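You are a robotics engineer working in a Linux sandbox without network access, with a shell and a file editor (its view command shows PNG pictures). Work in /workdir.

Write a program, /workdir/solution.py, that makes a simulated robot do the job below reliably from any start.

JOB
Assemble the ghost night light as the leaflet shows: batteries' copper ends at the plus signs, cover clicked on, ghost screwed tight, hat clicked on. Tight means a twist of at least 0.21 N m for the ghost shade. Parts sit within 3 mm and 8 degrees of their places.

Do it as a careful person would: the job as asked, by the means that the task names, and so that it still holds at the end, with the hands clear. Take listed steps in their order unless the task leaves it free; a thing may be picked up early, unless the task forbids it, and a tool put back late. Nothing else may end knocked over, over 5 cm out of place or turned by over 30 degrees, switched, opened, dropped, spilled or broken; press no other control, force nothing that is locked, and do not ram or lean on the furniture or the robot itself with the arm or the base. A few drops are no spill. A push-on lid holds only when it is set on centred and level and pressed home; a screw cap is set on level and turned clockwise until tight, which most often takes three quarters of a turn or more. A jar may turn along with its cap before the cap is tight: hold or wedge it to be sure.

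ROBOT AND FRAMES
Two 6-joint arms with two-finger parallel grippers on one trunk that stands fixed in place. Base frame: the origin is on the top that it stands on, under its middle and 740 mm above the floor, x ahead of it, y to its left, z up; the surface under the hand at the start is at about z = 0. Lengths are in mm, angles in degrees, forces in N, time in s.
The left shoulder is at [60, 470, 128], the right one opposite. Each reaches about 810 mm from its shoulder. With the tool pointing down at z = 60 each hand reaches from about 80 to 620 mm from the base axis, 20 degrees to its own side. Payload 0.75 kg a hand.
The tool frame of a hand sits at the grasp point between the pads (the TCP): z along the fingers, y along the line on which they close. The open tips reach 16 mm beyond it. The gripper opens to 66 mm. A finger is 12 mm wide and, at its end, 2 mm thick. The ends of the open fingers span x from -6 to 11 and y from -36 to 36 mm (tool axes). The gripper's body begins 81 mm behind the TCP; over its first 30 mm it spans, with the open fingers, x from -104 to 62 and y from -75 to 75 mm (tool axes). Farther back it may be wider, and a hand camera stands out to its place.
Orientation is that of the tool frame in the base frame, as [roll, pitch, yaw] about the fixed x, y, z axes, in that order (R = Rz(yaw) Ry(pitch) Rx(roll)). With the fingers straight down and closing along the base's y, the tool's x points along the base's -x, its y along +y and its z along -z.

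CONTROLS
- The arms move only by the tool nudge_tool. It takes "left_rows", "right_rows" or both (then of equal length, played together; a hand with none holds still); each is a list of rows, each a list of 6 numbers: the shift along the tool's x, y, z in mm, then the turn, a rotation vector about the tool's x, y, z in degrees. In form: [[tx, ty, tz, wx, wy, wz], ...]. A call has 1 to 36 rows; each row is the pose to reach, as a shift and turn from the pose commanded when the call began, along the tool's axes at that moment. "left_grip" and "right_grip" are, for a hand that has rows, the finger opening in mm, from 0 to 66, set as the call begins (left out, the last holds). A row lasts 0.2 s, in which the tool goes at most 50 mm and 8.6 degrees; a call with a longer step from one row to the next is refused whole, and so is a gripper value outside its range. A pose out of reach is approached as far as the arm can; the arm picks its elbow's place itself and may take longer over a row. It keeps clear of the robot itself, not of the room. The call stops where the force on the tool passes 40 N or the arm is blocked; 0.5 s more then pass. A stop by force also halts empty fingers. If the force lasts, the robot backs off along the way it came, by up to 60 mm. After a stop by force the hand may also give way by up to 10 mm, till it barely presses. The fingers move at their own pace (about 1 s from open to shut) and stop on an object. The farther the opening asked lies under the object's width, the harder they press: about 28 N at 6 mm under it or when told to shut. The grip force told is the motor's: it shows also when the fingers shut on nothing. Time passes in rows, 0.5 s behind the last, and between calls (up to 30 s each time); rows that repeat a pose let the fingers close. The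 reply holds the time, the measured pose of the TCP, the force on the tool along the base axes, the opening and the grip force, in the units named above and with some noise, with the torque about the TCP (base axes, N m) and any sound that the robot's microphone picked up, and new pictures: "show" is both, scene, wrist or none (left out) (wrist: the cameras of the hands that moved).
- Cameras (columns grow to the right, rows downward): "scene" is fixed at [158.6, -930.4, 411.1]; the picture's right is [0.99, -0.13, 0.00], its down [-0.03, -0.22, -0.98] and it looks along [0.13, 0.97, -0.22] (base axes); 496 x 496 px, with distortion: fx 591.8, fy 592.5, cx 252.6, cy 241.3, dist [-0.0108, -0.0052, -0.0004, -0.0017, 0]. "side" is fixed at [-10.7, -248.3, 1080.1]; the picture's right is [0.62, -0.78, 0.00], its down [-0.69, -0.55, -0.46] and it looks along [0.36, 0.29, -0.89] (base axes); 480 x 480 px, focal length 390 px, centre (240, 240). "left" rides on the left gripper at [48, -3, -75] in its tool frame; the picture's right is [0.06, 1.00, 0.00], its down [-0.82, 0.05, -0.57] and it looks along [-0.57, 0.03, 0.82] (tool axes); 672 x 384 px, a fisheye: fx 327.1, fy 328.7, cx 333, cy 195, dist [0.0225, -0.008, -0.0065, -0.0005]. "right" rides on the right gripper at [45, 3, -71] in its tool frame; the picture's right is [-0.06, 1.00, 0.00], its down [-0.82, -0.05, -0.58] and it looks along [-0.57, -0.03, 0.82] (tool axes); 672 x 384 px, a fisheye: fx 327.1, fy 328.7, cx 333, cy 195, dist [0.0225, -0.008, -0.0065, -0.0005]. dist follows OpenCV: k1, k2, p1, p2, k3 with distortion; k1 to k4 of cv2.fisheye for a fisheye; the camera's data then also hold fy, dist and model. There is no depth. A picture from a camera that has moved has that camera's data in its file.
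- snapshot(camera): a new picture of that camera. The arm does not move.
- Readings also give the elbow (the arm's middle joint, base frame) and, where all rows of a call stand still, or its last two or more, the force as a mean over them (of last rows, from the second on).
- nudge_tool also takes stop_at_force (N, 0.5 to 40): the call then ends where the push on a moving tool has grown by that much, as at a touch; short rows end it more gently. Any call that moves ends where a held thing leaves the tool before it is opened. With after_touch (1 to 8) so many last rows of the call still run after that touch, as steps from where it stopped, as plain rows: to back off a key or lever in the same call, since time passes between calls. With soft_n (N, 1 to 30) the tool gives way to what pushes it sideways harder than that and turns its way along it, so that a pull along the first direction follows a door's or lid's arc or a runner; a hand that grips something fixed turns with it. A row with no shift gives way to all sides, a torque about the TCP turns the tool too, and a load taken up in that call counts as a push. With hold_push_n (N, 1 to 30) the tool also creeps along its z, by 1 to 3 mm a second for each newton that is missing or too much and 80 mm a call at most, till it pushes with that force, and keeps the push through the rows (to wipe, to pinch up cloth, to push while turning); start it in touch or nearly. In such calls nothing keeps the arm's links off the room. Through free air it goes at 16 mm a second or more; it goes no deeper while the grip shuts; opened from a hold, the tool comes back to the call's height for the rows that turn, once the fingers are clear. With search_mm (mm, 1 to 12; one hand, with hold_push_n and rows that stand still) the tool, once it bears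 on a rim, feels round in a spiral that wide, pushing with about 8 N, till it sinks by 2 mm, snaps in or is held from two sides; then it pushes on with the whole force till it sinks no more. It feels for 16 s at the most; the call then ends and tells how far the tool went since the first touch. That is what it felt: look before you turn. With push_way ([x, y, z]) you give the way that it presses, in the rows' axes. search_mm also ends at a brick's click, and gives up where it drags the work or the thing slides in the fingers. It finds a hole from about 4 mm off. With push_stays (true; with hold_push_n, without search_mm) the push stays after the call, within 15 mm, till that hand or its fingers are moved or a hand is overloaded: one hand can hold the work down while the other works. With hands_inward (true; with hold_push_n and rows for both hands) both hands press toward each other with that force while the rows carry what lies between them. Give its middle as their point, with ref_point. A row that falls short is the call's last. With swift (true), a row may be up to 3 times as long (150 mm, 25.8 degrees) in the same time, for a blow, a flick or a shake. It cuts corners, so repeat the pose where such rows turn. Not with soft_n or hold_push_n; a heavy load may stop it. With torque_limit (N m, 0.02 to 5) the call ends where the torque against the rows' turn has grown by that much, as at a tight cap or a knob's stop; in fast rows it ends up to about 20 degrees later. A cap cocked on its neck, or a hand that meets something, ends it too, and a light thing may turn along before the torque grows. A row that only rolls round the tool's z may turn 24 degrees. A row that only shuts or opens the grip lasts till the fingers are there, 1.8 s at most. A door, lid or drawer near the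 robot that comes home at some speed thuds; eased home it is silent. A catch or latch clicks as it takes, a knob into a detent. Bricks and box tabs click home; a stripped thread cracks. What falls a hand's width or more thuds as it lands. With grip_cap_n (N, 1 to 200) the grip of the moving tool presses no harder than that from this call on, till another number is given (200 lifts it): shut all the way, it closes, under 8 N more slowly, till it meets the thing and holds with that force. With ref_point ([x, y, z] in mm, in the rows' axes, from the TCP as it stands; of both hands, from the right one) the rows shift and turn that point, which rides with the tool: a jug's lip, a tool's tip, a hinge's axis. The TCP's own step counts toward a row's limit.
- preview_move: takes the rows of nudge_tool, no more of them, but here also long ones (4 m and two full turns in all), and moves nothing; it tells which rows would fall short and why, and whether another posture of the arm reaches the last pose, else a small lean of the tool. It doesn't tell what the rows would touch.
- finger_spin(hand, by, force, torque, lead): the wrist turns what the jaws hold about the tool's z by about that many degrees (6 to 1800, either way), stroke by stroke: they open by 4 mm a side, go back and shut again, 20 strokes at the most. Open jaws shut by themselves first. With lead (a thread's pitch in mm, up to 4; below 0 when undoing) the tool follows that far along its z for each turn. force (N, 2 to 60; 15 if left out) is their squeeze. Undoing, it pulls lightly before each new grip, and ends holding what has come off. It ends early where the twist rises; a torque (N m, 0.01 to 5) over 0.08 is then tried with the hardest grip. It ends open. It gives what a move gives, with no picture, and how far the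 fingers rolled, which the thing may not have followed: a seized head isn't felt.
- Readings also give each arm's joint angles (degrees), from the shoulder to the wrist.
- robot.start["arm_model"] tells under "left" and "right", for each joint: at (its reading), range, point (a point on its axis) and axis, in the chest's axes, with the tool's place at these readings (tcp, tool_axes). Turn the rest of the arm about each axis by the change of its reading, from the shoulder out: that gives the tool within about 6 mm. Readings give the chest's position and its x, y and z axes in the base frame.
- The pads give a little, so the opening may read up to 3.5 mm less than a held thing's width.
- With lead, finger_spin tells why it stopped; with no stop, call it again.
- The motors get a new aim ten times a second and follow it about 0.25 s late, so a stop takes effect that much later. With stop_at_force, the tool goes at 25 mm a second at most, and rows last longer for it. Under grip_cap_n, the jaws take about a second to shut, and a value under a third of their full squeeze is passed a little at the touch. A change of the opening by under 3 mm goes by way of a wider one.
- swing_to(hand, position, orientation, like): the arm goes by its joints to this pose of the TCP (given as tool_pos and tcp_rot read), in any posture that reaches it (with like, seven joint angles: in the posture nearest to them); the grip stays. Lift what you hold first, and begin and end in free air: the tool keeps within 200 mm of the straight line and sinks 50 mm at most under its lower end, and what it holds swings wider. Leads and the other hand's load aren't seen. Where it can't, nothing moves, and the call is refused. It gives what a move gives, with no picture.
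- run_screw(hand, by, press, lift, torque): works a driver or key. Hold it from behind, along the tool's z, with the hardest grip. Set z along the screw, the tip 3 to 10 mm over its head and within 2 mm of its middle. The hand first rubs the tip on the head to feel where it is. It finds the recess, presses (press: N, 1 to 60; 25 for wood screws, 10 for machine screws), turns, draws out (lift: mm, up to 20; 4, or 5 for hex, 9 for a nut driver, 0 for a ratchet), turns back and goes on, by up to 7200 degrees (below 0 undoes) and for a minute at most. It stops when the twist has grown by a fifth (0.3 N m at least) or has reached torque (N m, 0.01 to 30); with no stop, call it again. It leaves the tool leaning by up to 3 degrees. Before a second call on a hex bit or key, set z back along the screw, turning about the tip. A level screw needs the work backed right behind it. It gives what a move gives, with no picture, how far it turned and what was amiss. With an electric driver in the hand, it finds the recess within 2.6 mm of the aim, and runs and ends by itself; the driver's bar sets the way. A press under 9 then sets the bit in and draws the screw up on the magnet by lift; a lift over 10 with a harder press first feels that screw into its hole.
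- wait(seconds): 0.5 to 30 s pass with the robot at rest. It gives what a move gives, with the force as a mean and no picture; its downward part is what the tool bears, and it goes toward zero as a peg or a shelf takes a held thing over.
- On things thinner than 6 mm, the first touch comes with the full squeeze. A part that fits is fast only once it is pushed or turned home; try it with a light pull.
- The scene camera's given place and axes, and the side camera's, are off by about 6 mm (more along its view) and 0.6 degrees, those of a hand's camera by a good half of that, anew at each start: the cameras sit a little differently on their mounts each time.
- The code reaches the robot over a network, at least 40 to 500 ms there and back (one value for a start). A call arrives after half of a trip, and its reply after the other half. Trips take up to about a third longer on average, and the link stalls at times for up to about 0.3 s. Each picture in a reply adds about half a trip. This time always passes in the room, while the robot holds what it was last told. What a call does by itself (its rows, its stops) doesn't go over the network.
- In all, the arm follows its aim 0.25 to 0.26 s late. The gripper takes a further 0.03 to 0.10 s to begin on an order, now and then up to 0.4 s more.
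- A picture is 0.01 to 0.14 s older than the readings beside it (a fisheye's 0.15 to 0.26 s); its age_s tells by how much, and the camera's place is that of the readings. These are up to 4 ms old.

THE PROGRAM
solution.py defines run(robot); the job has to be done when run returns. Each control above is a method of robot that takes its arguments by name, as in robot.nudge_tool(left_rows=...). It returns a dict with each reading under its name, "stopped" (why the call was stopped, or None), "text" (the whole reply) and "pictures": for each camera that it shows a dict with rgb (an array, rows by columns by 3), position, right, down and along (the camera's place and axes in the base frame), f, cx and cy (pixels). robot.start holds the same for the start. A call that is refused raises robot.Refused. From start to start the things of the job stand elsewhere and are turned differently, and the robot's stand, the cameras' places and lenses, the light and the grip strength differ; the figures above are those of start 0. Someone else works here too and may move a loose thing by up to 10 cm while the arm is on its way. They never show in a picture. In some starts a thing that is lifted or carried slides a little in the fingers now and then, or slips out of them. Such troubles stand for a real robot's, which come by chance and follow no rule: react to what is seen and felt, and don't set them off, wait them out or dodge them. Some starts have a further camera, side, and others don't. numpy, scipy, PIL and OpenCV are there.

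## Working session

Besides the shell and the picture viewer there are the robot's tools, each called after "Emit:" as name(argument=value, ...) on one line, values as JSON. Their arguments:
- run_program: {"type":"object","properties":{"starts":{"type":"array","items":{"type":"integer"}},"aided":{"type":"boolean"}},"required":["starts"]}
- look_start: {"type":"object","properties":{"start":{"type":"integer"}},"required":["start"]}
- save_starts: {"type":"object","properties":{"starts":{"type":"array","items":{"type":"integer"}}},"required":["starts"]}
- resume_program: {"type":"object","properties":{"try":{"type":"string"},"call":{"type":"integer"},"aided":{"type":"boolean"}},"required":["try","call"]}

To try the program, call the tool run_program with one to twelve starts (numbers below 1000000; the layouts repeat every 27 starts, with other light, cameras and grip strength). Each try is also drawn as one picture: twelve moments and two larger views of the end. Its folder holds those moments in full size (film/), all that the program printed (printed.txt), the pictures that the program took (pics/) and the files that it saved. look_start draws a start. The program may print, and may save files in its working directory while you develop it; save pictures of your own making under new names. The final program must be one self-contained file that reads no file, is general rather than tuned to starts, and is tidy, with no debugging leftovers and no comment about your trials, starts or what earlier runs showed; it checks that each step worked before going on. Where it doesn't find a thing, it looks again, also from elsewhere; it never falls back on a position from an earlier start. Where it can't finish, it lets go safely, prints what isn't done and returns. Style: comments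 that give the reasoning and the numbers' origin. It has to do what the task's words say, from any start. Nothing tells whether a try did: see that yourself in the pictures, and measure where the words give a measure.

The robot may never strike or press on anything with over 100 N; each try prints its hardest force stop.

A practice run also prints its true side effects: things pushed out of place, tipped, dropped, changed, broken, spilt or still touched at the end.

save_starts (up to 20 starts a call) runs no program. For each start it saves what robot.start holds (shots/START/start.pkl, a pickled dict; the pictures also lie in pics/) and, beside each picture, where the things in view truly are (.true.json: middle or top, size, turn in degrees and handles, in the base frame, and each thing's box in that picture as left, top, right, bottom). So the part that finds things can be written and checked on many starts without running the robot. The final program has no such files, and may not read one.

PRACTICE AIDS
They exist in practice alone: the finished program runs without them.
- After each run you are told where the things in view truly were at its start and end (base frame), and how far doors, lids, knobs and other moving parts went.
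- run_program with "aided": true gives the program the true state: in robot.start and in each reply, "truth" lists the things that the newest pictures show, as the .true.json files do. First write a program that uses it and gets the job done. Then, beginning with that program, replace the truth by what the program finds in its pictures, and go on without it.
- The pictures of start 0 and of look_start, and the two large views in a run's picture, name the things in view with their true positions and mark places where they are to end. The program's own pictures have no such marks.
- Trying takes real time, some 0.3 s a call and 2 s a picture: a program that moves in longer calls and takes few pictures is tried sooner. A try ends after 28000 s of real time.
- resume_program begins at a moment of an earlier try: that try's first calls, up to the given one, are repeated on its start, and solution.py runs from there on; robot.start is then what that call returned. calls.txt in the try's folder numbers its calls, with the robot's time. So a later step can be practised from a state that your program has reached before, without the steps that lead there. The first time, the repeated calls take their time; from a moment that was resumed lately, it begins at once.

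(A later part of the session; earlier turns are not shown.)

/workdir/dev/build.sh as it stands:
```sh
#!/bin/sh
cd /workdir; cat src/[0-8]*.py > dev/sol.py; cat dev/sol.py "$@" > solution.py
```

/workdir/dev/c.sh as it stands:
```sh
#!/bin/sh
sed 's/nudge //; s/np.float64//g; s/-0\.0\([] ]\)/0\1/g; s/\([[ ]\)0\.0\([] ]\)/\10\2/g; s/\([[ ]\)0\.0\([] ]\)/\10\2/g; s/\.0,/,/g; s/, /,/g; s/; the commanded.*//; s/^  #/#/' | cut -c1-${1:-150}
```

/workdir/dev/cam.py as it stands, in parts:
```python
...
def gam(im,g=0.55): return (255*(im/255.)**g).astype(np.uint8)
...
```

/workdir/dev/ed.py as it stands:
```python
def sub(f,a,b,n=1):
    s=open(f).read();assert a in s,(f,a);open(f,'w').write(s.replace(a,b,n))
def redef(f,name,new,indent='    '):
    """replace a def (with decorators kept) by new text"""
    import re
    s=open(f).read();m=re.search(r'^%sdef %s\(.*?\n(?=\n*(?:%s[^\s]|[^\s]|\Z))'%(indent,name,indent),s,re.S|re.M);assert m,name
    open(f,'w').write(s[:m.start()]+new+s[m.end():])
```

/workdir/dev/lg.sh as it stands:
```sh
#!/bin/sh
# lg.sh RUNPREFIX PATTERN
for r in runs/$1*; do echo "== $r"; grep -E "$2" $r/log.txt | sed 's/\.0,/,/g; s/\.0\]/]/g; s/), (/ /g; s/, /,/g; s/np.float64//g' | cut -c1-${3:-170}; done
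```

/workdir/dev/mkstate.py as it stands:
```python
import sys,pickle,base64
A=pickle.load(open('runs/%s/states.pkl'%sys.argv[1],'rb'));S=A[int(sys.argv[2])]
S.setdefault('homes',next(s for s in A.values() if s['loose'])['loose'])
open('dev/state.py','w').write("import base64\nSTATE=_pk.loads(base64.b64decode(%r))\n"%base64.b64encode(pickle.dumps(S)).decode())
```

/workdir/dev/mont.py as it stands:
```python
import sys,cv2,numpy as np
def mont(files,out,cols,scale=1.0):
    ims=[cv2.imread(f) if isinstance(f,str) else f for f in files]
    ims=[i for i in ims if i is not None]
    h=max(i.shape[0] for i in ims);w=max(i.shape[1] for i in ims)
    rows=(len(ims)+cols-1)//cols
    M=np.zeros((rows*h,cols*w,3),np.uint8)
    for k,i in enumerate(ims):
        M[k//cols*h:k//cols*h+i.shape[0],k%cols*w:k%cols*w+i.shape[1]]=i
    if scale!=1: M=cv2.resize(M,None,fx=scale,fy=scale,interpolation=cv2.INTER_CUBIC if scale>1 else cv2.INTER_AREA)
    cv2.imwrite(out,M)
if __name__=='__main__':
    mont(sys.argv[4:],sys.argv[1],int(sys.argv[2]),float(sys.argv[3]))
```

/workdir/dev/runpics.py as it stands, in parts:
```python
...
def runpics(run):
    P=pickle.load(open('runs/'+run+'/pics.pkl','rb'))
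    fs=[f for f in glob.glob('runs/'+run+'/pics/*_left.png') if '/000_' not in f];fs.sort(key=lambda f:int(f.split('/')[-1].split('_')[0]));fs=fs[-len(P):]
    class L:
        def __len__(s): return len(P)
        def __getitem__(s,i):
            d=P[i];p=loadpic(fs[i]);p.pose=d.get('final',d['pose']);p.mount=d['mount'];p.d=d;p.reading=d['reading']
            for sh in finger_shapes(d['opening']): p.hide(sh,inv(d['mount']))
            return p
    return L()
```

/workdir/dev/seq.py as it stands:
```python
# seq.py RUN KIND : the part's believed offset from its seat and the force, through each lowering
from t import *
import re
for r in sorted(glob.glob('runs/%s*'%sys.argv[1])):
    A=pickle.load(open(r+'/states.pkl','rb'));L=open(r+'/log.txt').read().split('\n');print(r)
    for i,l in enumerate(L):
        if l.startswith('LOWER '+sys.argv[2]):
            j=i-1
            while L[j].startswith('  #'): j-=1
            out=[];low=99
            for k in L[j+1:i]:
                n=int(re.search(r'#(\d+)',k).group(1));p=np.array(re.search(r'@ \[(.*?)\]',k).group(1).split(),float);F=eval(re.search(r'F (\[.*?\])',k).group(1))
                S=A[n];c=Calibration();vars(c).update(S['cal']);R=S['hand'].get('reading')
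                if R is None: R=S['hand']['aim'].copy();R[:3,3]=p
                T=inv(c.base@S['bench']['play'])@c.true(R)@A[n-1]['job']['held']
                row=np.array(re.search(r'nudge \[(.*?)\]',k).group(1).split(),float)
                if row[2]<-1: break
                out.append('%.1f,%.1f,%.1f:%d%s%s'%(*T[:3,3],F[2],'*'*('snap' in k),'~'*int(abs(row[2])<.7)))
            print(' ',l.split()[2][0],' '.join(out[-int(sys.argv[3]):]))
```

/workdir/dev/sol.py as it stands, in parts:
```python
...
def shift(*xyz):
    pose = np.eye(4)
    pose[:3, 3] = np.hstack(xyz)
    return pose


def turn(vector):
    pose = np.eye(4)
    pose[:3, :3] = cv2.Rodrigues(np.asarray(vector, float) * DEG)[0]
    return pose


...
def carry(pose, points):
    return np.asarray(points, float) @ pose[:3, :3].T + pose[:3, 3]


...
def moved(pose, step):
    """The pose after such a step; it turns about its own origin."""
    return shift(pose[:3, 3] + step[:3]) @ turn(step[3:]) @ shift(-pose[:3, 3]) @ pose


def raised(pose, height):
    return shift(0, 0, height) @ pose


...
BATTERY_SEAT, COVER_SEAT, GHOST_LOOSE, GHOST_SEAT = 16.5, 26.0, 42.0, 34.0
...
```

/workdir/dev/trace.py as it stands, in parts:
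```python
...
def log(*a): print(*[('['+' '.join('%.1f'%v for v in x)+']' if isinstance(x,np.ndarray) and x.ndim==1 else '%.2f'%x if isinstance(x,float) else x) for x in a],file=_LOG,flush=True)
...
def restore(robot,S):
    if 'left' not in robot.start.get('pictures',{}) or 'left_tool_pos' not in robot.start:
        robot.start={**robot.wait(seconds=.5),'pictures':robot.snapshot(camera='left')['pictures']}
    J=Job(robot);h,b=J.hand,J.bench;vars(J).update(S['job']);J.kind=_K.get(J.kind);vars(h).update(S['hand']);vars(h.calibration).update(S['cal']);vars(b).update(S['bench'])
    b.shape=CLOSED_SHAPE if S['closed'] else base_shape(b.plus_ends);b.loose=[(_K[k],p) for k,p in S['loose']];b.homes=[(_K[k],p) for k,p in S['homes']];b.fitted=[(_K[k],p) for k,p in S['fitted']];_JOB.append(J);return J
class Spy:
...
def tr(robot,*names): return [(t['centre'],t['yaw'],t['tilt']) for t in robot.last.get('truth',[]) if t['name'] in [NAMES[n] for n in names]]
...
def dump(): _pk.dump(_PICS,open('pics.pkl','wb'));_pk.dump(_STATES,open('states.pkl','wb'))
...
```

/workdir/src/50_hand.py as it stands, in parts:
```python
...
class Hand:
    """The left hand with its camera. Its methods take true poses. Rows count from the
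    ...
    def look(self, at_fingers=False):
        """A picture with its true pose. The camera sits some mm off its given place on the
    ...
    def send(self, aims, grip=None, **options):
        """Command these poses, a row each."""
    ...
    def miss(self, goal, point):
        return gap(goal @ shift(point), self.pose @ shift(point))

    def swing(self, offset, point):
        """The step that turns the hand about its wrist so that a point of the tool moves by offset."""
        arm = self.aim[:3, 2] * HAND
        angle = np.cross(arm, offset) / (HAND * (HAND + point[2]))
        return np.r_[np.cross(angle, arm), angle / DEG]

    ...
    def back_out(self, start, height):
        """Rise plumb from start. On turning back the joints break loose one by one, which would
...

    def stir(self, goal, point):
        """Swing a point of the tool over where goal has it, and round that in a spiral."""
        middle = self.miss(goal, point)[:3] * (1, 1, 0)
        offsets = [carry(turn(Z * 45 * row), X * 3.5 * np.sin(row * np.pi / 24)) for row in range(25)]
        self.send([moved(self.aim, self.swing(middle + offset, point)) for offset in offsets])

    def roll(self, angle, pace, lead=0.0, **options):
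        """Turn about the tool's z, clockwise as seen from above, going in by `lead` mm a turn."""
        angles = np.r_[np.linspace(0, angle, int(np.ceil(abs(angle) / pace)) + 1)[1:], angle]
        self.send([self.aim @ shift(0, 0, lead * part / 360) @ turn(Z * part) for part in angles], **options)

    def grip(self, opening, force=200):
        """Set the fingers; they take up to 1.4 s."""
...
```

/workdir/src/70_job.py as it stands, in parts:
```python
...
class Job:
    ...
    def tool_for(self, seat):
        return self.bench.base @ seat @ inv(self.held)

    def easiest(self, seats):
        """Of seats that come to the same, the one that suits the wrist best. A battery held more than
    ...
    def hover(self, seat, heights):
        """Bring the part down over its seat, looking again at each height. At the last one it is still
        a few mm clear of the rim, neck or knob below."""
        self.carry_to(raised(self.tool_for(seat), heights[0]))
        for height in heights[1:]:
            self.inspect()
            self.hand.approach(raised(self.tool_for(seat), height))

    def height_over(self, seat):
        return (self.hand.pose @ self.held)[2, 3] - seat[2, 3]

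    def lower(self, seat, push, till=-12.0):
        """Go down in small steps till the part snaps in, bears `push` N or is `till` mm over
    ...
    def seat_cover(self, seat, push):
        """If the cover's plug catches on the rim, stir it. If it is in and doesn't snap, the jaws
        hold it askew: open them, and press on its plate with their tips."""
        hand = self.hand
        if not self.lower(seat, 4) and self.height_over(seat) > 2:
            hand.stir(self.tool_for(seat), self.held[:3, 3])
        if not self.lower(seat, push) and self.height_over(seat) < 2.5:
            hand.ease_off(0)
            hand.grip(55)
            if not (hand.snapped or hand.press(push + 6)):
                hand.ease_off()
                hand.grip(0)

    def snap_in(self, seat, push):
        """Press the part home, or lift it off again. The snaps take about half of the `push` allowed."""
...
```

```bash
cd /workdir && awk '/^spot 35 /{f=1} /^spot 36 /{f=0} f' runs/055_start70/log.txt | tail -n +14 | dev/c.sh 150; echo ....; awk '/^spot 39 /{f=1} /^spot 40 /{f=0} f' runs/055_start70/log.txt | tail -n +15 | head -12| dev/c.sh 150; ./py dev/seq.py 05[01] cover 7 | grep -E '^ +T'
```

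```text
#152 t208 [0.6 -0.3 2.0 0.1 0.2 0.1]  @ [361.9 181.6 68.1] F [1,-2,5] M [21,28,6] g 39.30  
#153 t210 [0.4 -0.4 2.0 0.1 0.1 0]  @ [361.2 181.8 66.4] F [1,-2,5] M [19,33,1] g 39.30  
#154 t210 [0.4 0.2 2.0 -0.1 0.1 0]  @ [361.3 182.0 64.4] F [1,-1,6] M [19,32,5] g 39.30  
#155 t212 [0.3 0.1 2.0 0 0.1 0]  @ [362.5 183.0 62.7] F [4,-1,6] M [24,27,4] g 39.30  
#156 t212 [0 0 2.0 0 0 0]  @ [363.1 182.4 62.1] F [1,-1,9] M [17,9,2] g 39.30  
#157 t214 [0 0 2.0 0 0 0]  @ [363.2 182.3 61.9] F [1,-1,11] M [23,1,1] g 39.30  
#158 t219 [-0.7 -1.4 0 0.4 -0.2 0]  @ [363.0 182.6 61.3] F [-3,3,6] M [-21,-53,-4] g 39.30  
#159 t220 [0 0 2.0 0 0 0]  @ [362.9 182.6 61.3] F [-1,0,10] M [13,-16,-2] g 39.30  
#160 t221 [0 0 2.0 0 0 0]  @ [363.0 182.4 61.2] F [0,-1,14] M [27,-7,-1] g 39.30  
#161 t222 [0 0 2.0 0 0 0]  @ [363.2 182.3 61.1] F [0,-1,18] M [40,25,-6] g 39.30  
#162 t223 [0 0 2.0 0 0 0]  @ [363.3 182.1 60.9] F [2,-3,22] M [40,23,-7] g 39.30  
#163 t224 [0.1 0.1 -8.4 0 0 0]  @ [363.0 182.5 61.3] F [-6,6,4] M [-28,-55,-6] g 39.30  
#164 t226 [0 0 0 0 0 0] {'grip_cap_n': 200,'left_grip': 55.0} @ [361.8 183.6 58.1] F [-2,2,2] M [-22,-22,-1] g 55.30  
#165 t227 [0 0 2.0 0 0 0]  @ [361.5 183.9 56.4] F [-1,1,4] M [13,8,-3] g 55.30  
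#166 t228 [0 0 2.0 0 0 0]  @ [361.7 183.8 54.9] F [3,-1,6] M [29,26,-2] g 55.30  
#167 t229 [0 0 2.0 0 0 0]  @ [361.9 183.5 54.4] F [0,0,7] M [21,19,4] g 55.10  
#168 t230 [0 0 2.0 0 0 0]  @ [362.4 183.2 54.1] F [2,-3,11] M [17,-3,3] g 54.70  
#169 t231 [0 0 2.0 0 0 0]  @ [362.7 183.0 54.0] F [2,-2,16] M [22,-5,10] g 54.20  
#170 t232 [0 0 2.0 0 0 0]  @ [362.9 182.5 53.8] F [-1,0,18] M [22,-4,6] g 54.10  
#171 t233 [0 0 2.0 0 0 0]  @ [363.3 182.4 53.7] F [1,-3,19] M [18,-10,8] g 54.10  
#172 t234 [0 0 2.0 0 0 0]  @ [363.9 182.5 53.6] F [0,0,22] M [26,-16,14] g 53.70  
#173 t235 [0 0 2.0 0 0 0]  @ [364.3 182.4 53.5] F [0,-1,24] M [25,-12,12] g 53.60  
#174 t236 [0 0 2.0 0 0 0]  @ [364.6 182.2 53.3] F [-1,2,29] M [35,-7,9] g 53.60  
#175 t237 [0.2 0.2 -15.4 0 0 0]  @ [362.6 184.0 54.2] F [-6,5,2] M [-24,-51,-7] g 55.80  
#176 t239 [0 0 0 0 0 0] {'grip_cap_n': 200,'left_grip': 0.0} @ [361.5 184.7 53.4] F [-7,7,2] M [-27,-27,-1] g 39.40  
#177 t240 [0 0 -1.8 0 0 0]  @ [361.4 184.7 53.4] F [-3,5,2] M [-27,-27,-2] g 39.40  
#178 t241 [0.1 0.1 -4.0 0 0 0]  @ [360.3 185.5 54.4] F [-6,7,-3] M [-32,-35,-3] g 39.40  
#179 t242 [-0.2 1.4 -4.0 -0.4 -0.1 0]  @ [360.3 185.4 54.8] F [1,1,-2] M [-14,-3,-3] g 39.40  
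#180 t243 [-0.1 1.4 -4.0 -0.4 0 0]  @ [361.0 185.2 57.2] F [1,-2,-2] M [5,15,4] g 39.40  
#181 t244 [-0.2 0.8 -4.0 -0.2 -0.1 0.1]  @ [361.2 184.7 58.4] F [-4,4,-7] M [-28,-20,3] g 39.40  
#182 t245 [0.1 0.4 -4.0 -0.1 0 0.1]  @ [360.5 185.5 59.6] F [-2,2,-8] M [-25,-17,2] g 39.40  
#183 t246 [-0.3 1.4 -4.0 -0.4 -0.1 0.1]  @ [361.7 184.6 61.8] F [0,2,-9] M [-32,-19,7] g 39.40  
#184 t247 [0 0 -4.0 0 0 -0.1]  @ [361.4 184.9 65.8] F [1,1,-8] M [-31,-16,8] g 39.40  
#185 t248 [0.1 0.5 -12.5 0 0 0]  @ [362.7 184.1 78.4] F [1,0,-8] M [-28,-24,2] g 39.40  
LOWER cover False [0.5 2.5 18.9 0.4 -1.0 -0.3] [([362,183,62.0],-90,1),([360,184,15.0],-90,0)]
TROUBLE in close_cover the cover didn't snap on
FETCHED cover [0.8 0.3 -33.0 1.6 -0.1 -159.1] [([362,183,62.0],-90,1)]
#186 t253 [1.8 -1.5 -7.7 4.0 2.1 -90.3]  @ [361.8 184.4 94.3] F [-6,6,-6] M [-27,-25,-1] g 39.40  
....
#231 t304 [-0.4 -0.5 2.0 0.1 -0.1 0.1]  @ [362.3 183.7 58.3] F [2,-1,6] M [19,27,1] g 39.40  
#232 t305 [0.4 0.2 2.0 -0.1 0.1 -0.1]  @ [362.4 183.4 57.0] F [1,-2,6] M [23,29,3] g 39.40  
#233 t306 [0.6 0 2.0 0 0.2 -0.1]  @ [362.9 183.2 56.7] F [2,-3,9] M [34,13,4] g 39.40  
#234 t307 [0.6 -0.4 2.0 0.1 0.2 -0.1]  @ [363.0 183.1 56.5] F [4,-5,13] M [8,51,-3] g 39.40  
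#235 t312 [0.6 -0.6 0 0.2 0.2 0]  @ [361.1 184.7 52.9] F [-1,1,6] M [34,52,-5] g 39.40  
#236 t313 [0 0 2.0 0 0 0]  @ [361.3 184.6 52.8] F [-1,0,12] M [53,65,-1] g 39.40  
#237 t314 [0 0 2.0 0 0 0]  @ [361.6 184.2 52.8] F [-1,1,14] M [52,73,-9] g 39.40  
#238 t315 [0 0 2.0 0 0 0]  @ [361.4 184.4 52.1] F [1,-2,17] M [66,109,-15] g 39.40  {'heard': 'snap'}
#239 t317 [-0.1 0.2 -9.6 0 0 0]  @ [360.7 185.1 51.8] F [-4,4,-1] M [-40,-27,-2] g 39.40  
LOWER cover True [-2.2 1.3 -0.8 -1.3 -0.6 0.1] [([361,183,36.0],-90,0),([361,183,15.0],-90,0)]
#240 t318 [0 0 0 0 0 0] {'grip_cap_n': 200,'left_grip': 55.0} @ [361.1 185.4 52.1] F [-3,2,0] M [-24,-31,-2] g 54.60  
#241 t319 [-0.5 -0.1 -4.0 0.1 -0.1 0]  @ [359.7 187.1 52.3] F [-2,3,-2] M [-20,-28,1] g 54.60  
  T 0.5,-0.9,35.5:6 -0.1,-0.6,33.1:3 -0.0,0.2,31.7:5 0.3,-0.3,30.4:9 0.4,-0.2,30.1:10 -1.8,1.1,26.6:5~ -1.7,1.1,26.3:7*
  T -0.7,-0.1,32.3:3 -1.1,0.2,29.7:4 -0.5,-0.0,28.3:6 0.0,-0.3,27.1:6 0.1,-0.4,26.7:11 0.2,-0.6,26.3:13 -0.1,-0.5,25.2:13*
  T -0.1,-0.5,34.4:5 -0.2,-0.4,34.1:4 0.2,-0.5,32.7:6 -0.5,-0.1,30.1:5 -0.5,-0.8,29.6:8 -0.4,-1.1,26.9:7 -0.9,-1.2,26.2:13*
  T -0.9,-0.5,34.3:4 -0.3,-0.9,33.9:6 0.1,0.9,32.6:5 -0.4,-0.5,30.1:6 -0.4,-0.6,28.8:6 -0.3,-0.3,27.2:6 0.3,-0.7,25.9:10*
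  T -1.1,-0.1,35.1:5 -0.3,-0.2,33.6:4 -0.0,-0.7,31.0:5 0.8,0.2,30.1:6 -0.8,-0.4,27.4:4 -0.8,-0.3,26.7:6 -0.9,-0.5,25.7:10*
  T -0.0,-0.1,36.9:5 -0.3,-0.0,34.4:6 -0.5,0.0,32.6:6 -0.4,-0.0,31.5:5 -0.3,0.1,29.1:5 -0.4,0.1,27.0:6 -0.0,-0.3,26.1:9*
  T -0.6,-0.5,36.4:2 0.2,0.3,35.1:6 -0.2,0.4,32.7:4 -0.1,0.3,30.6:5 0.3,-0.1,29.2:6 0.2,-0.3,27.6:6 0.4,-0.2,26.2:11*
  T 0.3,-0.2,33.4:5 -0.1,0.1,31.2:5 -0.0,-0.1,30.1:6 -0.0,0.2,29.2:8 0.2,0.3,27.0:8 0.3,0.5,26.2:8 0.3,0.4,25.2:13*
  T -0.8,1.0,35.3:5 -0.6,1.0,34.4:5 -0.2,0.2,32.3:5 0.3,-0.0,30.6:5 0.2,-0.9,29.8:8 -0.2,-1.0,29.2:11 -0.9,0.0,25.9:7*~
  T 0.0,-0.3,36.2:6 -0.2,0.1,34.5:6 -0.0,-0.2,31.7:5 -0.5,0.2,29.6:5 -0.8,0.2,28.9:7 -1.1,-0.2,28.1:10 -1.3,-0.8,25.5:11*~
  T -0.1,-0.2,35.4:5 0.6,-0.2,34.1:5 -0.2,0.3,32.1:6 -0.3,-0.8,30.2:6 -0.4,-0.1,28.5:6 -0.2,0.1,27.0:8 -0.4,0.5,26.1:14*
  T 0.0,0.3,34.3:6 -1.4,-0.1,31.3:5 -0.7,-0.9,30.1:5 0.3,-0.1,28.7:5 0.2,0.0,26.7:5 0.4,-0.3,26.3:8 0.5,-0.3,25.4:12*
  T 0.5,0.3,34.7:6 -0.1,-0.1,32.1:6 -1.6,-0.7,30.4:6 0.1,-0.1,29.7:6 0.1,-0.5,28.7:8 0.1,-0.4,26.9:9 -0.1,-0.1,26.1:12*
  T -1.0,-0.1,35.6:4 -0.9,-0.0,33.5:5 0.9,0.5,30.7:6 0.3,0.5,29.4:3 0.1,0.4,28.2:5 0.4,0.5,26.6:8 0.3,0.2,25.6:10*
  T -0.4,0.2,35.8:6 -0.0,0.5,34.1:5 0.5,-0.2,31.4:6 0.5,0.0,29.8:5 0.7,0.0,28.5:6 0.5,-0.2,26.7:6 0.3,-0.3,25.4:11*
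  T -0.2,0.9,34.1:4 1.1,-0.6,33.0:6 0.2,-0.0,29.8:3 -0.2,0.4,28.3:4 -0.1,0.3,26.6:4 0.4,-0.0,26.0:7 -0.1,-0.3,25.2:10*
  T -0.0,0.2,32.8:6 -0.1,0.2,29.6:5 0.2,0.1,28.5:6 -0.0,0.2,27.0:8 -0.0,0.2,26.8:13 0.2,-0.0,26.5:15 0.4,0.2,25.5:18*
  T 0.1,0.3,37.6:6 0.2,0.5,35.9:6 -0.4,0.8,33.5:6 -0.4,0.8,30.4:4 -0.9,-0.3,29.4:5 -0.5,-0.7,29.1:10 -1.4,-0.1,25.5:6*~
  T 0.4,1.2,34.4:5 -0.4,-0.3,32.2:5 -0.2,-0.4,30.0:7 -0.1,-0.3,29.2:5 -0.1,0.1,27.7:6 0.1,0.1,27.2:7 -0.4,0.4,25.9:11*
  T -0.8,0.6,35.0:4 -0.9,0.3,32.7:3 -0.9,0.5,31.3:4 -0.4,-0.1,28.9:4 0.4,-0.4,26.7:4 0.5,-0.4,26.4:6 0.8,-0.4,25.6:9*
```

```bash
cd /workdir && cat dev/t.py | head -40; ls runs/054_start73/pics/*_left.png | sed 's/.*\///; s/_left.png//' | tr '\n' ' '; echo; ls runs/054_start70/pics/*_left.png | sed 's/.*\///; s/_left.png//' | tr '\n' ' '
```

```text
import json,glob,pickle,sys,time
from sol import *
import sol
from mont import mont
from cam import gam,crop
np.set_printoptions(precision=2,suppress=True,linewidth=170)
def rd(r,side='left'):
    T=shift(r[side+'_tool_pos']);T[:3,:3]=Rotation.from_euler('xyz',r[side+'_tcp_rot'],degrees=True).as_matrix();return T
def loadpic(f):
    d=json.load(open(f[:-4]+'.json'));bgr=cv2.imread(f);d['rgb']=bgr[...,::-1];p=Picture(d);p.bgr=bgr;p.file=f;p.data=d
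    p.given=shift(d['position']);p.given[:3,:3]=Rotation.from_matrix(np.array([d['right'],d['down'],d['along']]).T).as_matrix();return p
def overlay(p,items,k=2,g=.6,hid=False,box=None):
    im=gam(p.bgr,g)
    if hid: im[p.hidden]=im[p.hidden]*[1,.7,.7]
    im=cv2.resize(im,None,fx=k,fy=k,interpolation=cv2.INTER_CUBIC)
    for sh,T in items:
        _,px,n,c=p._trace(sh,T);v=p.in_sight(px);d,ok=p._edges(px,n,c,2)
        for u,a,b in zip(px,v,ok&(abs(d)<1.2)):
            cv2.circle(im,tuple(int(z) for z in np.round(((u+.5)*k-.5)*8)),10,((0,255,0) if b else (0,0,255)) if a else (255,128,0),-1,cv2.LINE_AA,3)
    if box: im=im[int(box[1]*k):int(box[3]*k),int(box[0]*k):int(box[2]*k)]
    return im
def mountfit(p,M0,w):
    F=FingerEdges(w);sc,T=p.slide(F,inv(M0),40)
    return p.fit(F,inv(M0),[4,4,4,.2,.2,.2],T,(20,14,10,6,4,2,2))
000 002 005 007 010 012 015 017 020 022 025 029 031 033 037 039 044 049 052 054 057 059 062 065 072 098 100 103 105 107 110 113 117 121 123 144 146 191 193 195 198 200 203 206 209 214 216 237 240 242 244 247 249 252 256 258 287 290 293 296 302 306 308 332 334 364 366 398 400 428 430 472 474 497 499 533 534 536 539 542 545 549 551 577 579 581 584 586 633 636 638 641 644 646 668 
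000 004 006 009 011 014 017 019 022 024 027 030 032 034 038 040 045 049 051 080 082 085 087 089 092 095 099 101 126 129 131 133 137 141 143 169 171 217 219 247 249 275 277 307 309 333 334 336 338 340 344 347 350 375 377 379 381 383 433 435 437 443 446 448 466 
```

```bash
cd /workdir && cat > /tmp/a.py <<'E'
import sys; sys.path.insert(0,'dev')
from t import *
ims=[gam(cv2.imread('runs/054_start73/pics/%03d_left.png'%i),.7) for i in (287,308,334,366,400,430,474,499,533)]
mont(ims,'pics/m.png',3,.66)
E
./py /tmp/a.py
```

```text
(no output)
```

View /workdir/pics/m.png

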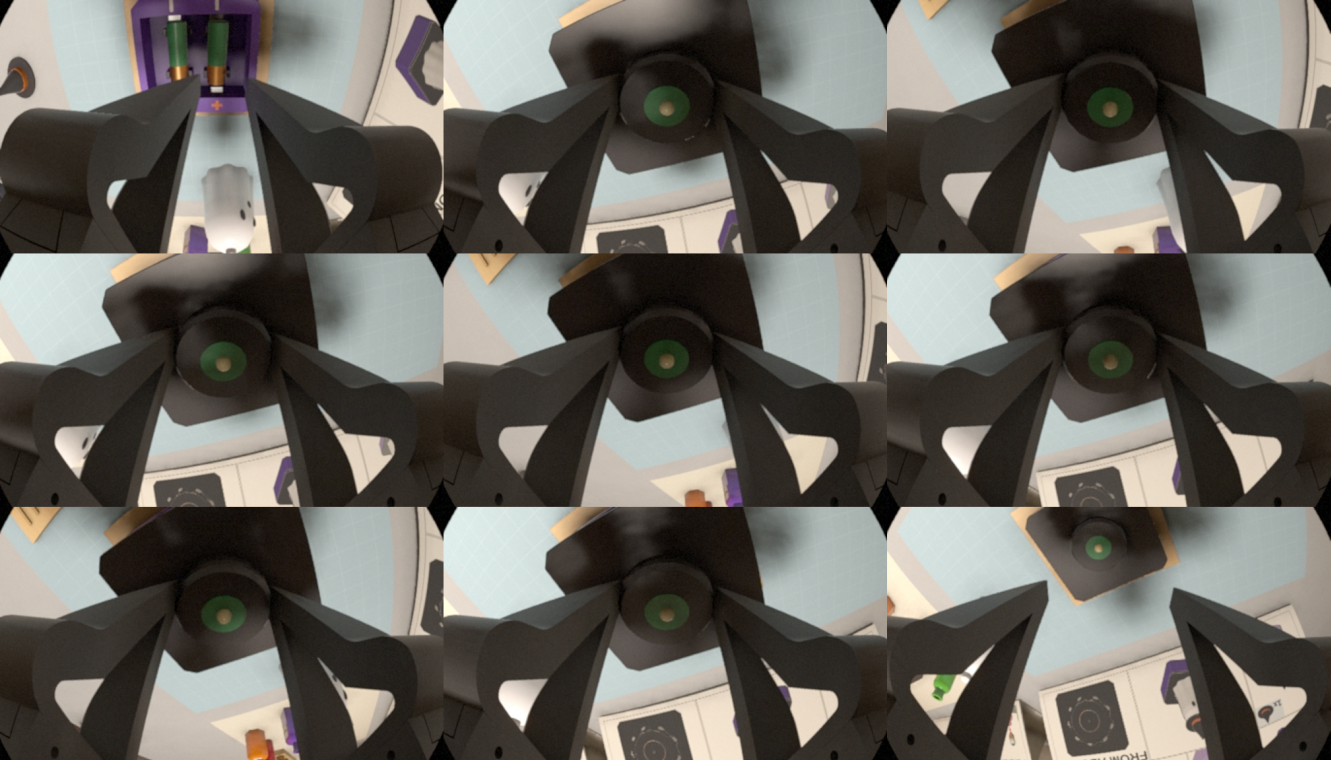

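```bash
cd /workdir && grep -B2 -m1 'LOWER cover False' runs/055_start70/log.txt | dev/c.sh 100; cat > /tmp/e.py <<'E'
import sys; sys.path.insert(0,'dev')
from ed import *
redef('src/50_hand.py','stir','''    def stir(self, goal, point):
        """Swing a point of the tool round where goal has it, in a spiral that widens by 1 mm a turn to 5 mm.
        After each quarter turn, see whether it has sunk to goal's height, which is known to about 1 mm."""
        start, middle = self.aim, self.miss(goal, point)[:3] * (1, 1, 0)
        spiral = [carry(turn(Z * angle), X * angle / 360) for angle in range(210, 1801, 30)]
        offsets = spiral + list(np.outer((0.6, 0.3, 0), spiral[-1]))
        aims = [moved(start, self.swing(middle + offset, point)) for offset in offsets]
        for row in range(0, len(aims), 3):
            if self.snapped or self.miss(goal, point)[2] > -1.2:
                return
            self.send(aims[row:row + 3])
''')
sub('src/70_job.py','''        if not self.lower(seat, 4) and self.height_over(seat) > 2:
            hand.stir(self.tool_for(seat), self.held[:3, 3])
''','''        self.lower(seat, 4)
        hand.stir(self.tool_for(seat), self.held[:3, 3])
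''')
E
./py /tmp/e.py
cat > dev/cov.py <<'E'
_new=Hand.stir
def _old(self, goal, point):
    if self.snapped or self.miss(goal,point)[2]>-2: return
    middle = self.miss(goal, point)[:3] * (1, 1, 0)
    offsets = [carry(turn(Z * 45 * row), X * 3.5 * np.sin(row * np.pi / 24)) for row in range(25)]
    self.send([moved(self.aim, self.swing(middle + offset, point)) for offset in offsets])
def run(robot):
    robot=Spy(robot);J=restore(robot,STATE);h=J.hand
    try:
        for n,(r,a,which) in enumerate(TRIALS):
            Hand.stir=globals()[which]
            seat=J.easiest([raised(turn(Z*yaw),COVER_SEAT) for yaw in (0,180)]);off=carry(turn(Z*a),X*r)
            aim=shift(off)@seat;J.hover(aim,(30,22,14));n0=robot.n
            if 'truth' in robot.last: log('TRUE',tr(robot,'cover','base'))
            ok=J.snap_in(aim,14);h.look();log('RESULT',which,off[:2],ok,robot.n-n0,tr(robot,'cover','base'))
            if ok:
                h.popped=False
                for k in range(4):
                    if not h.popped:
                        s=(-1)**(n+k)*(14+6*k);h.roll(s,4);h.roll(-s,8)
                if not h.popped: log('RESULT no pop');break
                h.back_out(h.pose,25)
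                if h.snapped: log('RESULT snapped again');break
    except (Stuck,Trouble,Stopped) as e: log('RESULT gave up',e)
    finally: dump()
TRIALS=[(2,a,w) for a in (0,135,270,45,180,315,90,225) for w in ('_old','_new')]
E
```

```text
#136 t190 [-0.2 -0.5 -4.0 0.1 -0.1 0]  @ [360.0 182.0 73.2] F [-1,2,-7] M [-12,-28,-1] g 39.30  
#137 t191 [0.1 -0.3 -15.6 0 0 0]  @ [360.6 181.7 87.0] F [0,0,-8] M [-17,-31,8] g 39.30  
LOWER cover False [-2.1 -1.1 27.8 0.8 1.4 0.4] [([360,181,64.0],3,1),([361,183,15.0],-90,0)]
```

```bash
cd /workdir && ./py dev/mkstate.py 055_start70 137; dev/build.sh dev/trace.py dev/state.py dev/cov.py
```

```text
(no output)
```

Emit:
resume_program(try="055_start70", call=137, aided=true)

```text
start 70: the program ran to its end; ended at 813 s after 565 calls; force stops 0; side effects: none; picture: runs/056_start70/film.png
truly, at the start (base frame, mm): green battery middle [129.0, 163.0, 7.0], turned 51.0 degrees; green battery middle [390.0, 308.0, 7.0], turned -27.0 degrees; bulb cover middle [310.0, 397.0, 11.0], turned 2.0 degrees; ghost shade middle [361.0, 73.0, 48.0], turned 150.0 degrees; witch hat middle [205.0, 127.0, 23.0], turned -71.0 degrees; square potion bottle middle [341.0, -92.0, 35.0], turned -115.0 degrees; six-sided potion bottle middle [261.0, -137.0, 35.0], turned -75.0 degrees; round potion bottle middle [416.0, -132.0, 35.0], turned -70.0 degrees; night light base middle [361.0, 183.0, 15.0], turned -90.0 degrees; oval potion bottle middle [261.0, -212.0, 35.0], turned -110.0 degrees; potion stand middle [366.0, -297.0, 10.0], turned -90.0 degrees; pumpkin stopper middle [261.0, -315.0, 26.0], turned -90.0 degrees; leaflet middle [633.0, 184.0, 133.0], turned -82.0 degrees; eyeball stopper middle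 [261.0, -360.0, 25.0], turned -90.0 degrees
truly, at the end (base frame, mm): green battery middle [345.0, 182.0, 17.0], turned -91.0 degrees; green battery middle [375.0, 182.0, 16.0], turned -91.0 degrees; bulb cover middle [357.0, 183.0, 39.0], turned -90.0 degrees; ghost shade middle [361.0, 73.0, 48.0], turned 150.0 degrees; witch hat middle [205.0, 127.0, 23.0], turned -71.0 degrees; night light base middle [360.0, 182.0, 15.0], turned -90.0 degrees; eyeball stopper middle [261.0, -360.0, 25.0], turned -90.0 degrees; pumpkin stopper middle [261.0, -315.0, 26.0], turned -90.0 degrees; leaflet middle [633.0, 184.0, 133.0], turned -82.0 degrees; potion stand middle [366.0, -297.0, 10.0], turned -90.0 degrees; square potion bottle middle [341.0, -92.0, 35.0], turned -115.0 degrees; oval potion bottle middle [261.0, -212.0, 35.0], turned -110.0 degrees; round potion bottle middle [416.0, -132.0, 35.0], turned -70.0 degrees; six-sided potion bottle middle [261.0, -137.0, 35.0], turned -75.0 degrees; leaflet middle [645.0, -297.0, 133.0], turned -90.0 degrees
```

```bash
cd /workdir && dev/lg.sh 056 'RESULT|TRUE' 200 | head -50;  ./py dev/seq.py 056 cover 22 | cut -c1-420
```

```text
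== runs/056_start70
TRUE [([364,183,52],-90,0 [361,183,15],-90,0)]
RESULT _old [2.0 0] False 40 [([366,182,63],-90,3 [360,184,15],-90,0)]
TRUE [([363,183,55],-90,1 [360,184,15],-90,0)]
RESULT _new [2.0 0] False 52 [([365,184,64],-90,3 [361,183,15],-90,0)]
TRUE [([360,184,55],-90,1 [361,183,15],-90,0)]
RESULT _old [-1.4 1.4] True 13 [([360,183,37],-90,0 [360,183,15],-90,0)]
TRUE [([360,184,51],-90,0 [361,183,15],-90,0)]
RESULT _new [-1.4 1.4] True 12 [([360,183,37],-90,0 [360,184,15],-90,0)]
TRUE [([361,181,51],-90,0 [361,183,15],-91,0)]
RESULT _old [-0.0 -2] False 30 [([360,181,62],-90,3 [360,182,15],-90,0)]
TRUE [([362,181,53],-89,0 [360,182,15],-90,0)]
RESULT _new [-0.0 -2] True 23 [([361,182,36],-90,0 [361,182,15],-90,0)]
TRUE [([363,184,54],-90,0 [361,183,15],-91,0)]
RESULT _old [1.4 1.4] False 33 [([361,185,58],-90,2 [362,183,15],-90,0)]
TRUE [([363,183,56],-90,0 [362,183,15],-90,0)]
RESULT _new [1.4 1.4] False 42 [([366,183,64],-90,1 [360,183,15],-90,0)]
TRUE [([358,183,48],-90,0 [360,183,15],-90,0)]
RESULT _old [-2.0 0] True 15 [([360,183,36],-90,0 [360,183,15],-90,0)]
TRUE [([359,182,51],-90,0 [361,183,15],-89,0)]
RESULT _new [-2.0 0] True 12 [([360,183,36],-90,0 [360,183,15],-90,0)]
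TRUE [([364,180,52],-90,0 [361,183,15],-90,0)]
RESULT _old [1.4 -1.4] False 22 [([365,181,65],-90,0 [362,183,15],-90,0)]
TRUE [([363,181,51],-90,0 [362,183,15],-90,0)]
RESULT _new [1.4 -1.4] False 41 [([366,182,64],-90,2 [361,182,15],-90,0)]
TRUE [([360,185,47],-90,1 [361,182,15],-90,0)]
RESULT _old [0.0 2] False 39 [([363,184,63],-89,2 [361,184,15],-90,0)]
TRUE [([362,184,54],-90,0 [361,184,15],-90,0)]
RESULT _new [0.0 2] True 28 [([360,182,36],-90,0 [360,182,15],-90,0)]
TRUE [([360,180,51],-90,0 [361,183,15],-91,0)]
RESULT _old [-1.4 -1.4] False 30 [([357,183,39],-90,3 [360,182,15],-90,0)]
RESULT gave up stopped in row 1 (left hand): the held thing left the tool; the commanded pose is now the measured one
runs/056_start70
  F 1.6,-0.5,41.2:3 2.3,-1.3,39.8:3 3.1,-0.1,38.0:4 2.1,-0.3,37.8:4 1.2,-1.1,37.4:5 1.3,-0.8,36.8:6 1.7,0.7,34.7:5 1.9,0.7,31.9:6 2.0,0.5,30.3:6 2.1,0.4,29.6:9 3.3,0.4,28.6:10~ 3.4,0.3,28.7:5 3.4,0.2,28.6:11 3.6,0.1,28.1:14 3.6,-0.1,27.7:19 3.8,-0.2,27.6:21
  F 2.4,-0.4,30.1:7~ 2.3,-0.3,30.0:9~ 2.2,-0.2,30.1:6~ 2.2,-0.6,29.6:13~ 2.8,-0.8,29.6:12~ 2.5,-0.2,29.7:6~ 2.2,-0.1,29.7:7~ 2.4,-0.6,29.7:10~ 2.9,-0.6,29.7:10~ 2.5,0.1,29.7:6~ 1.5,0.7,29.5:5~ 2.5,-0.8,29.3:10~ 6.1,0.1,28.8:6~ 4.7,2.1,28.8:6~ 2.5,2.1,29.2:7~ 3.2,-0.3,29.3:10~ 6.7,0.4,28.7:6~ 5.4,0.6,28.8:4~ 5.0,0.6,28.8:8 5.0,0.5,28.7:13 5.2,0.2,28.6:15 5.4,0.1,28.4:20
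  T -2.1,2.3,43.7:4 -0.5,0.8,41.4:4 -1.1,1.6,39.4:5 -2.8,1.5,36.3:1 -3.0,1.5,34.1:2 -0.3,1.6,31.6:2 -0.4,1.5,31.2:4 -1.1,0.6,29.6:6 -1.0,0.4,29.3:9 -2.7,2.0,26.7:4~ -2.6,1.4,25.9:7*
  T -1.1,0.2,40.6:4 -1.5,0.6,39.3:5 -1.9,1.3,37.5:5 -1.3,1.4,36.2:4 -0.9,1.6,33.8:6 -1.8,2.2,32.1:6 -1.5,2.0,30.4:4 -1.3,1.8,29.2:6 -1.2,1.5,27.2:5 -1.5,1.5,25.5:9*
  F -0.8,-1.5,35.9:4 -0.6,-1.8,35.5:4 0.2,-2.4,33.5:4 -0.3,-2.3,31.7:5 -0.3,-1.8,30.5:6 0.1,-2.2,30.2:8 0.5,-2.8,29.8:13 -1.3,-2.3,28.7:6~ -1.2,-2.4,28.6:11 -1.1,-2.5,28.4:14 -1.0,-2.8,28.0:17 -1.0,-3.0,27.8:19
  T -1.1,-1.7,39.2:4 -0.4,-2.4,38.0:4 0.0,-2.8,35.6:5 -0.2,-2.7,33.9:5 -0.4,-2.3,31.6:6 0.1,-1.5,30.3:6 0.2,-1.5,30.0:10 0.3,-1.6,30.0:8~ 0.5,-1.7,30.0:12~ 0.4,-1.5,30.0:10~ 0.2,-1.6,30.0:10~ 0.3,-1.9,30.0:6~ 0.7,-2.0,30.0:12~ 0.4,-1.5,30.0:6~ -0.2,-1.5,30.0:6~ -0.0,-2.0,29.9:12~ 0.5,-2.0,30.0:10~ 0.3,-1.3,30.0:6~ -3.0,0.3,27.8:5~ -1.8,-0.1,26.7:8~ -2.1,-0.1,25.8:10*
  F 0.5,0.7,42.9:4 0.7,0.5,41.9:4 1.0,0.4,40.2:5 1.4,2.2,38.4:4 1.4,1.9,35.9:6 1.6,1.6,33.4:6 1.3,1.4,31.6:6 1.6,1.4,29.5:6 1.7,1.3,29.3:9 1.3,1.1,29.0:8~ 1.3,1.1,29.0:10 1.4,0.9,29.2:13 1.7,0.7,29.1:16 2.3,0.4,28.3:18 2.6,0.2,27.9:21
  F 2.4,1.0,29.4:9~ 2.8,1.0,29.3:15~ 2.7,1.1,29.3:10~ 2.1,1.5,29.5:5~ 2.2,1.2,29.4:11~ 2.7,1.2,29.5:10~ 2.5,1.6,29.3:5~ 2.0,1.8,29.4:7~ 2.3,1.3,29.4:12~ 3.7,0.8,29.3:10~ 3.0,2.0,29.4:7~ 1.8,1.9,29.3:11~ 2.7,0.3,29.1:16~ 4.0,0.4,28.7:12~ 2.8,2.6,28.9:5~ 0.8,2.3,29.3:8~ 1.9,-0.3,29.2:11~ 5.2,0.2,28.8:6~ 4.4,0.5,28.7:6~ 4.1,0.4,28.8:11 4.1,0.4,28.8:16 4.3,0.2,28.6:19
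  T -3.0,-0.1,36.2:0 -2.6,-0.5,36.2:-1 -1.5,-1.3,35.8:0 -1.1,-1.5,35.0:2 -1.4,-1.0,34.7:2 -2.1,-0.3,33.2:3 -2.8,0.6,31.4:2 -1.9,-0.2,31.5:4 -1.5,-0.5,31.1:6 -1.4,-0.0,29.4:7 -1.4,-0.2,28.8:8 -1.2,-0.3,28.6:12 -1.8,1.2,25.7:8*~
  T -3.0,-0.3,40.1:4 -1.1,-0.4,39.1:4 -2.2,0.0,36.8:5 -2.2,0.1,35.1:5 -1.9,-0.2,32.7:6 -2.9,0.6,30.9:5 -2.5,0.1,29.4:7 -2.1,0.2,29.0:9 -1.9,0.2,26.6:8 -1.7,0.7,25.9:12*
  F 0.7,-2.2,39.3:4 1.7,-1.2,38.3:5 1.3,-1.0,36.4:5 1.1,-0.9,34.2:5 0.6,-2.2,31.7:5 0.7,-2.6,30.6:6 1.2,-2.4,30.2:11 2.5,-1.2,29.8:9~ 2.5,-1.2,29.8:9 2.6,-1.3,29.7:16 2.8,-1.5,29.6:18 3.0,-1.8,29.5:20
  F 1.5,-1.4,30.3:10~ 1.3,-1.4,30.2:10~ 1.4,-1.6,30.2:14~ 1.7,-1.6,30.3:11~ 1.6,-1.1,30.3:12~ 0.5,-0.6,29.9:9~ 1.0,-1.3,29.7:16~ 1.4,-1.4,30.0:14~ 1.2,0.8,29.7:6~ 0.0,1.2,29.6:10~ 0.7,0.2,29.6:13~ 3.6,-0.1,29.4:10~ 2.6,1.9,29.4:6~ 0.6,2.1,29.7:7~ 1.3,-0.8,29.7:13~ 5.0,0.2,29.4:8~ 4.3,0.4,29.2:7~ 4.3,0.4,29.0:14 4.2,0.4,28.9:11 4.2,0.4,28.9:14 4.2,0.3,28.9:16 4.3,0.2,28.8:20
  F 0.0,2.2,35.8:-1 0.9,1.4,34.9:-1 0.5,2.0,34.1:-1 0.6,2.1,33.7:-1 1.4,0.4,33.3:0 -0.2,1.9,30.7:-1 0.3,1.2,30.7:2 0.3,1.3,30.4:0 0.2,1.4,30.3:2 0.5,1.3,29.3:7 0.7,1.2,29.1:9 1.0,1.5,29.0:8~ 1.1,1.4,28.8:9 1.2,1.4,28.8:9 1.3,1.2,28.7:12 1.6,1.3,27.8:16 1.9,1.0,27.6:17 1.9,0.8,27.6:21
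  T 0.6,2.7,33.1:4 0.7,2.5,30.9:5 0.7,2.3,30.1:7 0.7,2.2,29.9:8 0.8,2.0,29.6:14 0.9,1.6,29.1:15~ 1.0,1.5,29.2:11~ 0.9,1.7,29.1:14~ 0.3,1.6,29.2:7~ 0.5,1.3,29.2:11~ 0.9,1.1,29.3:11~ 0.7,1.5,29.3:7~ 0.0,1.4,29.2:8~ 0.3,0.9,29.2:13~ 1.4,0.6,29.2:10~ 0.5,2.1,29.0:5~ -0.3,1.8,29.0:11~ -0.4,0.8,29.3:11~ 1.3,0.5,29.2:10~ 0.5,2.3,29.2:5~ -3.5,1.9,27.2:6~ -2.2,-0.2,25.7:10*~
  F -2.9,-1.9,38.2:5 -1.1,-1.0,35.9:5 -0.8,-1.2,34.2:5 -1.6,-2.4,32.2:5 -1.9,-1.9,30.3:3 -1.8,-2.0,29.8:8 -1.6,-1.9,29.1:8 -1.5,-1.8,29.0:11 -1.1,-1.6,28.6:11~ -1.1,-1.7,28.5:17 -1.0,-1.8,28.5:18 -1.0,-2.0,28.4:22
```

```bash
cd /workdir && cat > /tmp/e.py <<'E'
import sys; sys.path.insert(0,'dev')
from ed import *
redef('src/50_hand.py','stir','''    def stir(self, goal, point):
        """Swing a point of the tool in widening circles round where goal has it, till it sinks to goal's
        height (known to about 1 mm) or has been 4 mm out on all sides. While it bears on something, the
        soft joints take up about 3.5 mm of the radius and let the middle drift, which is made good each turn."""
        start, misses = self.aim, [self.miss(goal, point)[:3]]
        middle = np.zeros(3)
        for radius in np.arange(3, 10):
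            middle += np.mean(misses[-4:], 0) * (1, 1, 0)
            for quarter in np.arange(0, 360, 30).reshape(4, 3):
                if self.snapped or misses[-1][2] > -1.2:
                    return
                offsets = [middle + carry(turn(Z * angle), X * radius) for angle in quarter]
                self.send([moved(start, self.swing(offset, point)) for offset in offsets])
                misses.append(self.miss(goal, point)[:3])
            if np.ptp(misses[-4:], 0)[:2].min() > 7:
                break
        self.send([moved(start, self.swing(middle, point))] * 2)
''')
sub('dev/cov.py',"TRIALS=[(2,a,w) for a in (0,135,270,45,180,315,90,225) for w in ('_old','_new')]","TRIALS=[(r,a,'_new') for r in (2,3) for a in (0,135,270,45,180,315,90,225)]")
E
./py /tmp/e.py; dev/build.sh dev/trace.py dev/state.py dev/cov.py
```

```text
(no output)
```

Emit:
resume_program(try="055_start70", call=137, aided=true)

```text
start 70: the program ran to its end; ended at 344 s after 144 calls; force stops 0; side effects: nl lid is still touched; picture: runs/057_start70/film.png
truly, at the start (base frame, mm): green battery middle [129.0, 163.0, 7.0], turned 51.0 degrees; green battery middle [390.0, 308.0, 7.0], turned -27.0 degrees; bulb cover middle [310.0, 397.0, 11.0], turned 2.0 degrees; ghost shade middle [361.0, 73.0, 48.0], turned 150.0 degrees; witch hat middle [205.0, 127.0, 23.0], turned -71.0 degrees; square potion bottle middle [341.0, -92.0, 35.0], turned -115.0 degrees; six-sided potion bottle middle [261.0, -137.0, 35.0], turned -75.0 degrees; round potion bottle middle [416.0, -132.0, 35.0], turned -70.0 degrees; night light base middle [361.0, 183.0, 15.0], turned -90.0 degrees; oval potion bottle middle [261.0, -212.0, 35.0], turned -110.0 degrees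; potion stand middle [366.0, -297.0, 10.0], turned -90.0 degrees; pumpkin stopper middle [261.0, -315.0, 26.0], turned -90.0 degrees; leaflet middle [633.0, 184.0, 133.0], turned -82.0 degrees; eyeball stopper middle [261.0, -360.0, 25.0], turned -90.0 degrees
truly, at the end (base frame, mm): bulb cover middle [361.0, 182.0, 36.0], turned -91.0 degrees; ghost shade middle [361.0, 73.0, 48.0], turned 150.0 degrees; witch hat middle [205.0, 127.0, 23.0], turned -71.0 degrees; night light base middle [361.0, 182.0, 15.0], turned -90.0 degrees; eyeball stopper middle [261.0, -360.0, 25.0], turned -90.0 degrees; pumpkin stopper middle [261.0, -315.0, 26.0], turned -90.0 degrees; leaflet middle [633.0, 184.0, 133.0], turned -82.0 degrees; potion stand middle [366.0, -297.0, 10.0], turned -90.0 degrees; square potion bottle middle [341.0, -92.0, 35.0], turned -115.0 degrees; oval potion bottle middle [261.0, -212.0, 35.0], turned -110.0 degrees; round potion bottle middle [416.0, -132.0, 35.0], turned -70.0 degrees; six-sided potion bottle middle [261.0, -137.0, 35.0], turned -75.0 degrees; leaflet middle [645.0, -297.0, 133.0], turned -90.0 degrees
```

```bash
cd /workdir && dev/lg.sh 057 'RESULT' 200 | head -50;  ./py dev/seq.py 057 cover 18 | grep -E '^ +F' | cut -c1-420
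```

```text
== runs/057_start70
RESULT _new [2.0 0] True 30 [([360,183,36],-89,0 [361,183,15],-90,0)]
RESULT _new [-1.4 1.4] True 13 [([361,183,36],-89,0 [361,183,15],-90,0)]
RESULT _new [-0.0 -2] True 24 [([361,183,36],-89,0 [361,183,15],-90,0)]
RESULT _new [1.4 1.4] True 21 [([360,184,37],-90,1 [360,183,15],-90,1)]
RESULT gave up stopped in row 1 (left hand): the held thing left the tool; the commanded pose is now the measured one
```

```bash
cd /workdir; tail -22 runs/057_start70/log.txt | dev/c.sh 190
```

```text
#125 t322 [-0.5 -0.2 2.0 0.1 -0.1 0.2]  @ [365.3 183.1 62.7] F [6,-4,9] M [14,4,7] g 39.40  
#126 t323 [2.2 -0.4 0 0.1 0.6 0]  @ [365.4 183.3 62.5] F [8,-8,7] M [-12,-18,1] g 39.40  
#127 t324 [-2.4 -2.7 0 0.8 -0.7 0]  @ [365.1 183.7 62.5] F [0,1,6] M [-30,-77,-8] g 39.40  
#128 t326 [-2.7 2.4 0 -0.7 -0.8 0]  @ [364.2 183.2 62.5] F [2,-3,9] M [32,-17,4] g 39.40  
#129 t327 [2.4 2.7 0 -0.8 0.7 0]  @ [365.0 182.6 61.6] F [2,-2,8] M [14,18,7] g 39.40  
#130 t328 [3.4 -2.5 0 0.7 1.0 0]  @ [364.5 184.2 61.9] F [-6,6,1] M [-46,-25,-4] g 39.40  
#131 t329 [-3.2 -3.6 -0.1 1.0 -0.9 0]  @ [362.9 184.6 61.9] F [0,3,4] M [-34,-68,-8] g 39.40  
#132 t330 [-3.6 3.2 -0.1 -0.9 -1.0 0]  @ [361.6 182.5 61.2] F [0,1,6] M [40,21,-10] g 39.40  
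#133 t332 [3.2 3.7 -0.1 -1.0 0.9 0]  @ [362.7 182.2 60.4] F [-3,2,6] M [28,51,-6] g 39.40  
#134 t333 [4.9 -1.4 0 0.4 1.4 0]  @ [362.7 183.2 60.5] F [-5,4,-1] M [-42,-5,-7] g 39.40  
#135 t334 [-4.1 -4.5 -0.1 1.3 -1.2 0]  @ [360.9 183.9 60.1] F [-4,4,0] M [-24,-43,-13] g 39.40  
#136 t335 [-0.3 0.2 2.0 0 0 0]  @ [360.9 183.9 59.9] F [-4,2,2] M [10,-7,-13] g 39.40  
#137 t336 [-0.3 0.2 2.0 0 0 0]  @ [361.1 183.7 58.8] F [-1,0,7] M [31,25,-6] g 39.40  {'heard': 'snap'}
#138 t337 [0.6 -0.4 -4.2 0 0 0]  @ [361.1 183.8 58.7] F [0,0,0] M [-30,-27,-14] g 39.40  
LOWER cover True [-4.0 1.2 -0.4 0.7 0.2 -0.3] [([360,184,37.0],-90,1),([360,183,15.0],-90,1)]
RESULT _new [1.4 1.4] True 21 [([360,184,37.0],-90,1),([360,183,15.0],-90,1)]
#140 t339 [0 0 0 0 0 -14.0]  @ [360.9 182.6 59.1] F [1,0,1] M [-31,-21,-54] g 39.40  
#141 t340 [0 0 0 0 0 14.0]  @ [362.2 184.9 59.2] F [1,-2,-1] M [25,2,33] g 39.30  
#142 t342 [0 0 0 0 0 20.0]  @ [367.4 189.4 59.5] F [10,-4,3] M [23,15,21] g 35.50  
#143 t344 [0 0 0 0 0 -20.0]  @ [369.6 200.6 60.0] F [7,9,9] M [34,2,-2] g 0.00  
#144 t344 [0 0 0 0 0 -26.0]  @ [369.6 201.0 59.9] F [-4,4,-2] M [-24,-24,0] g 0.00 stopped in row 1 (left hand): the held thing left the tool
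RESULT gave up stopped in row 1 (left hand): the held thing left the tool
```

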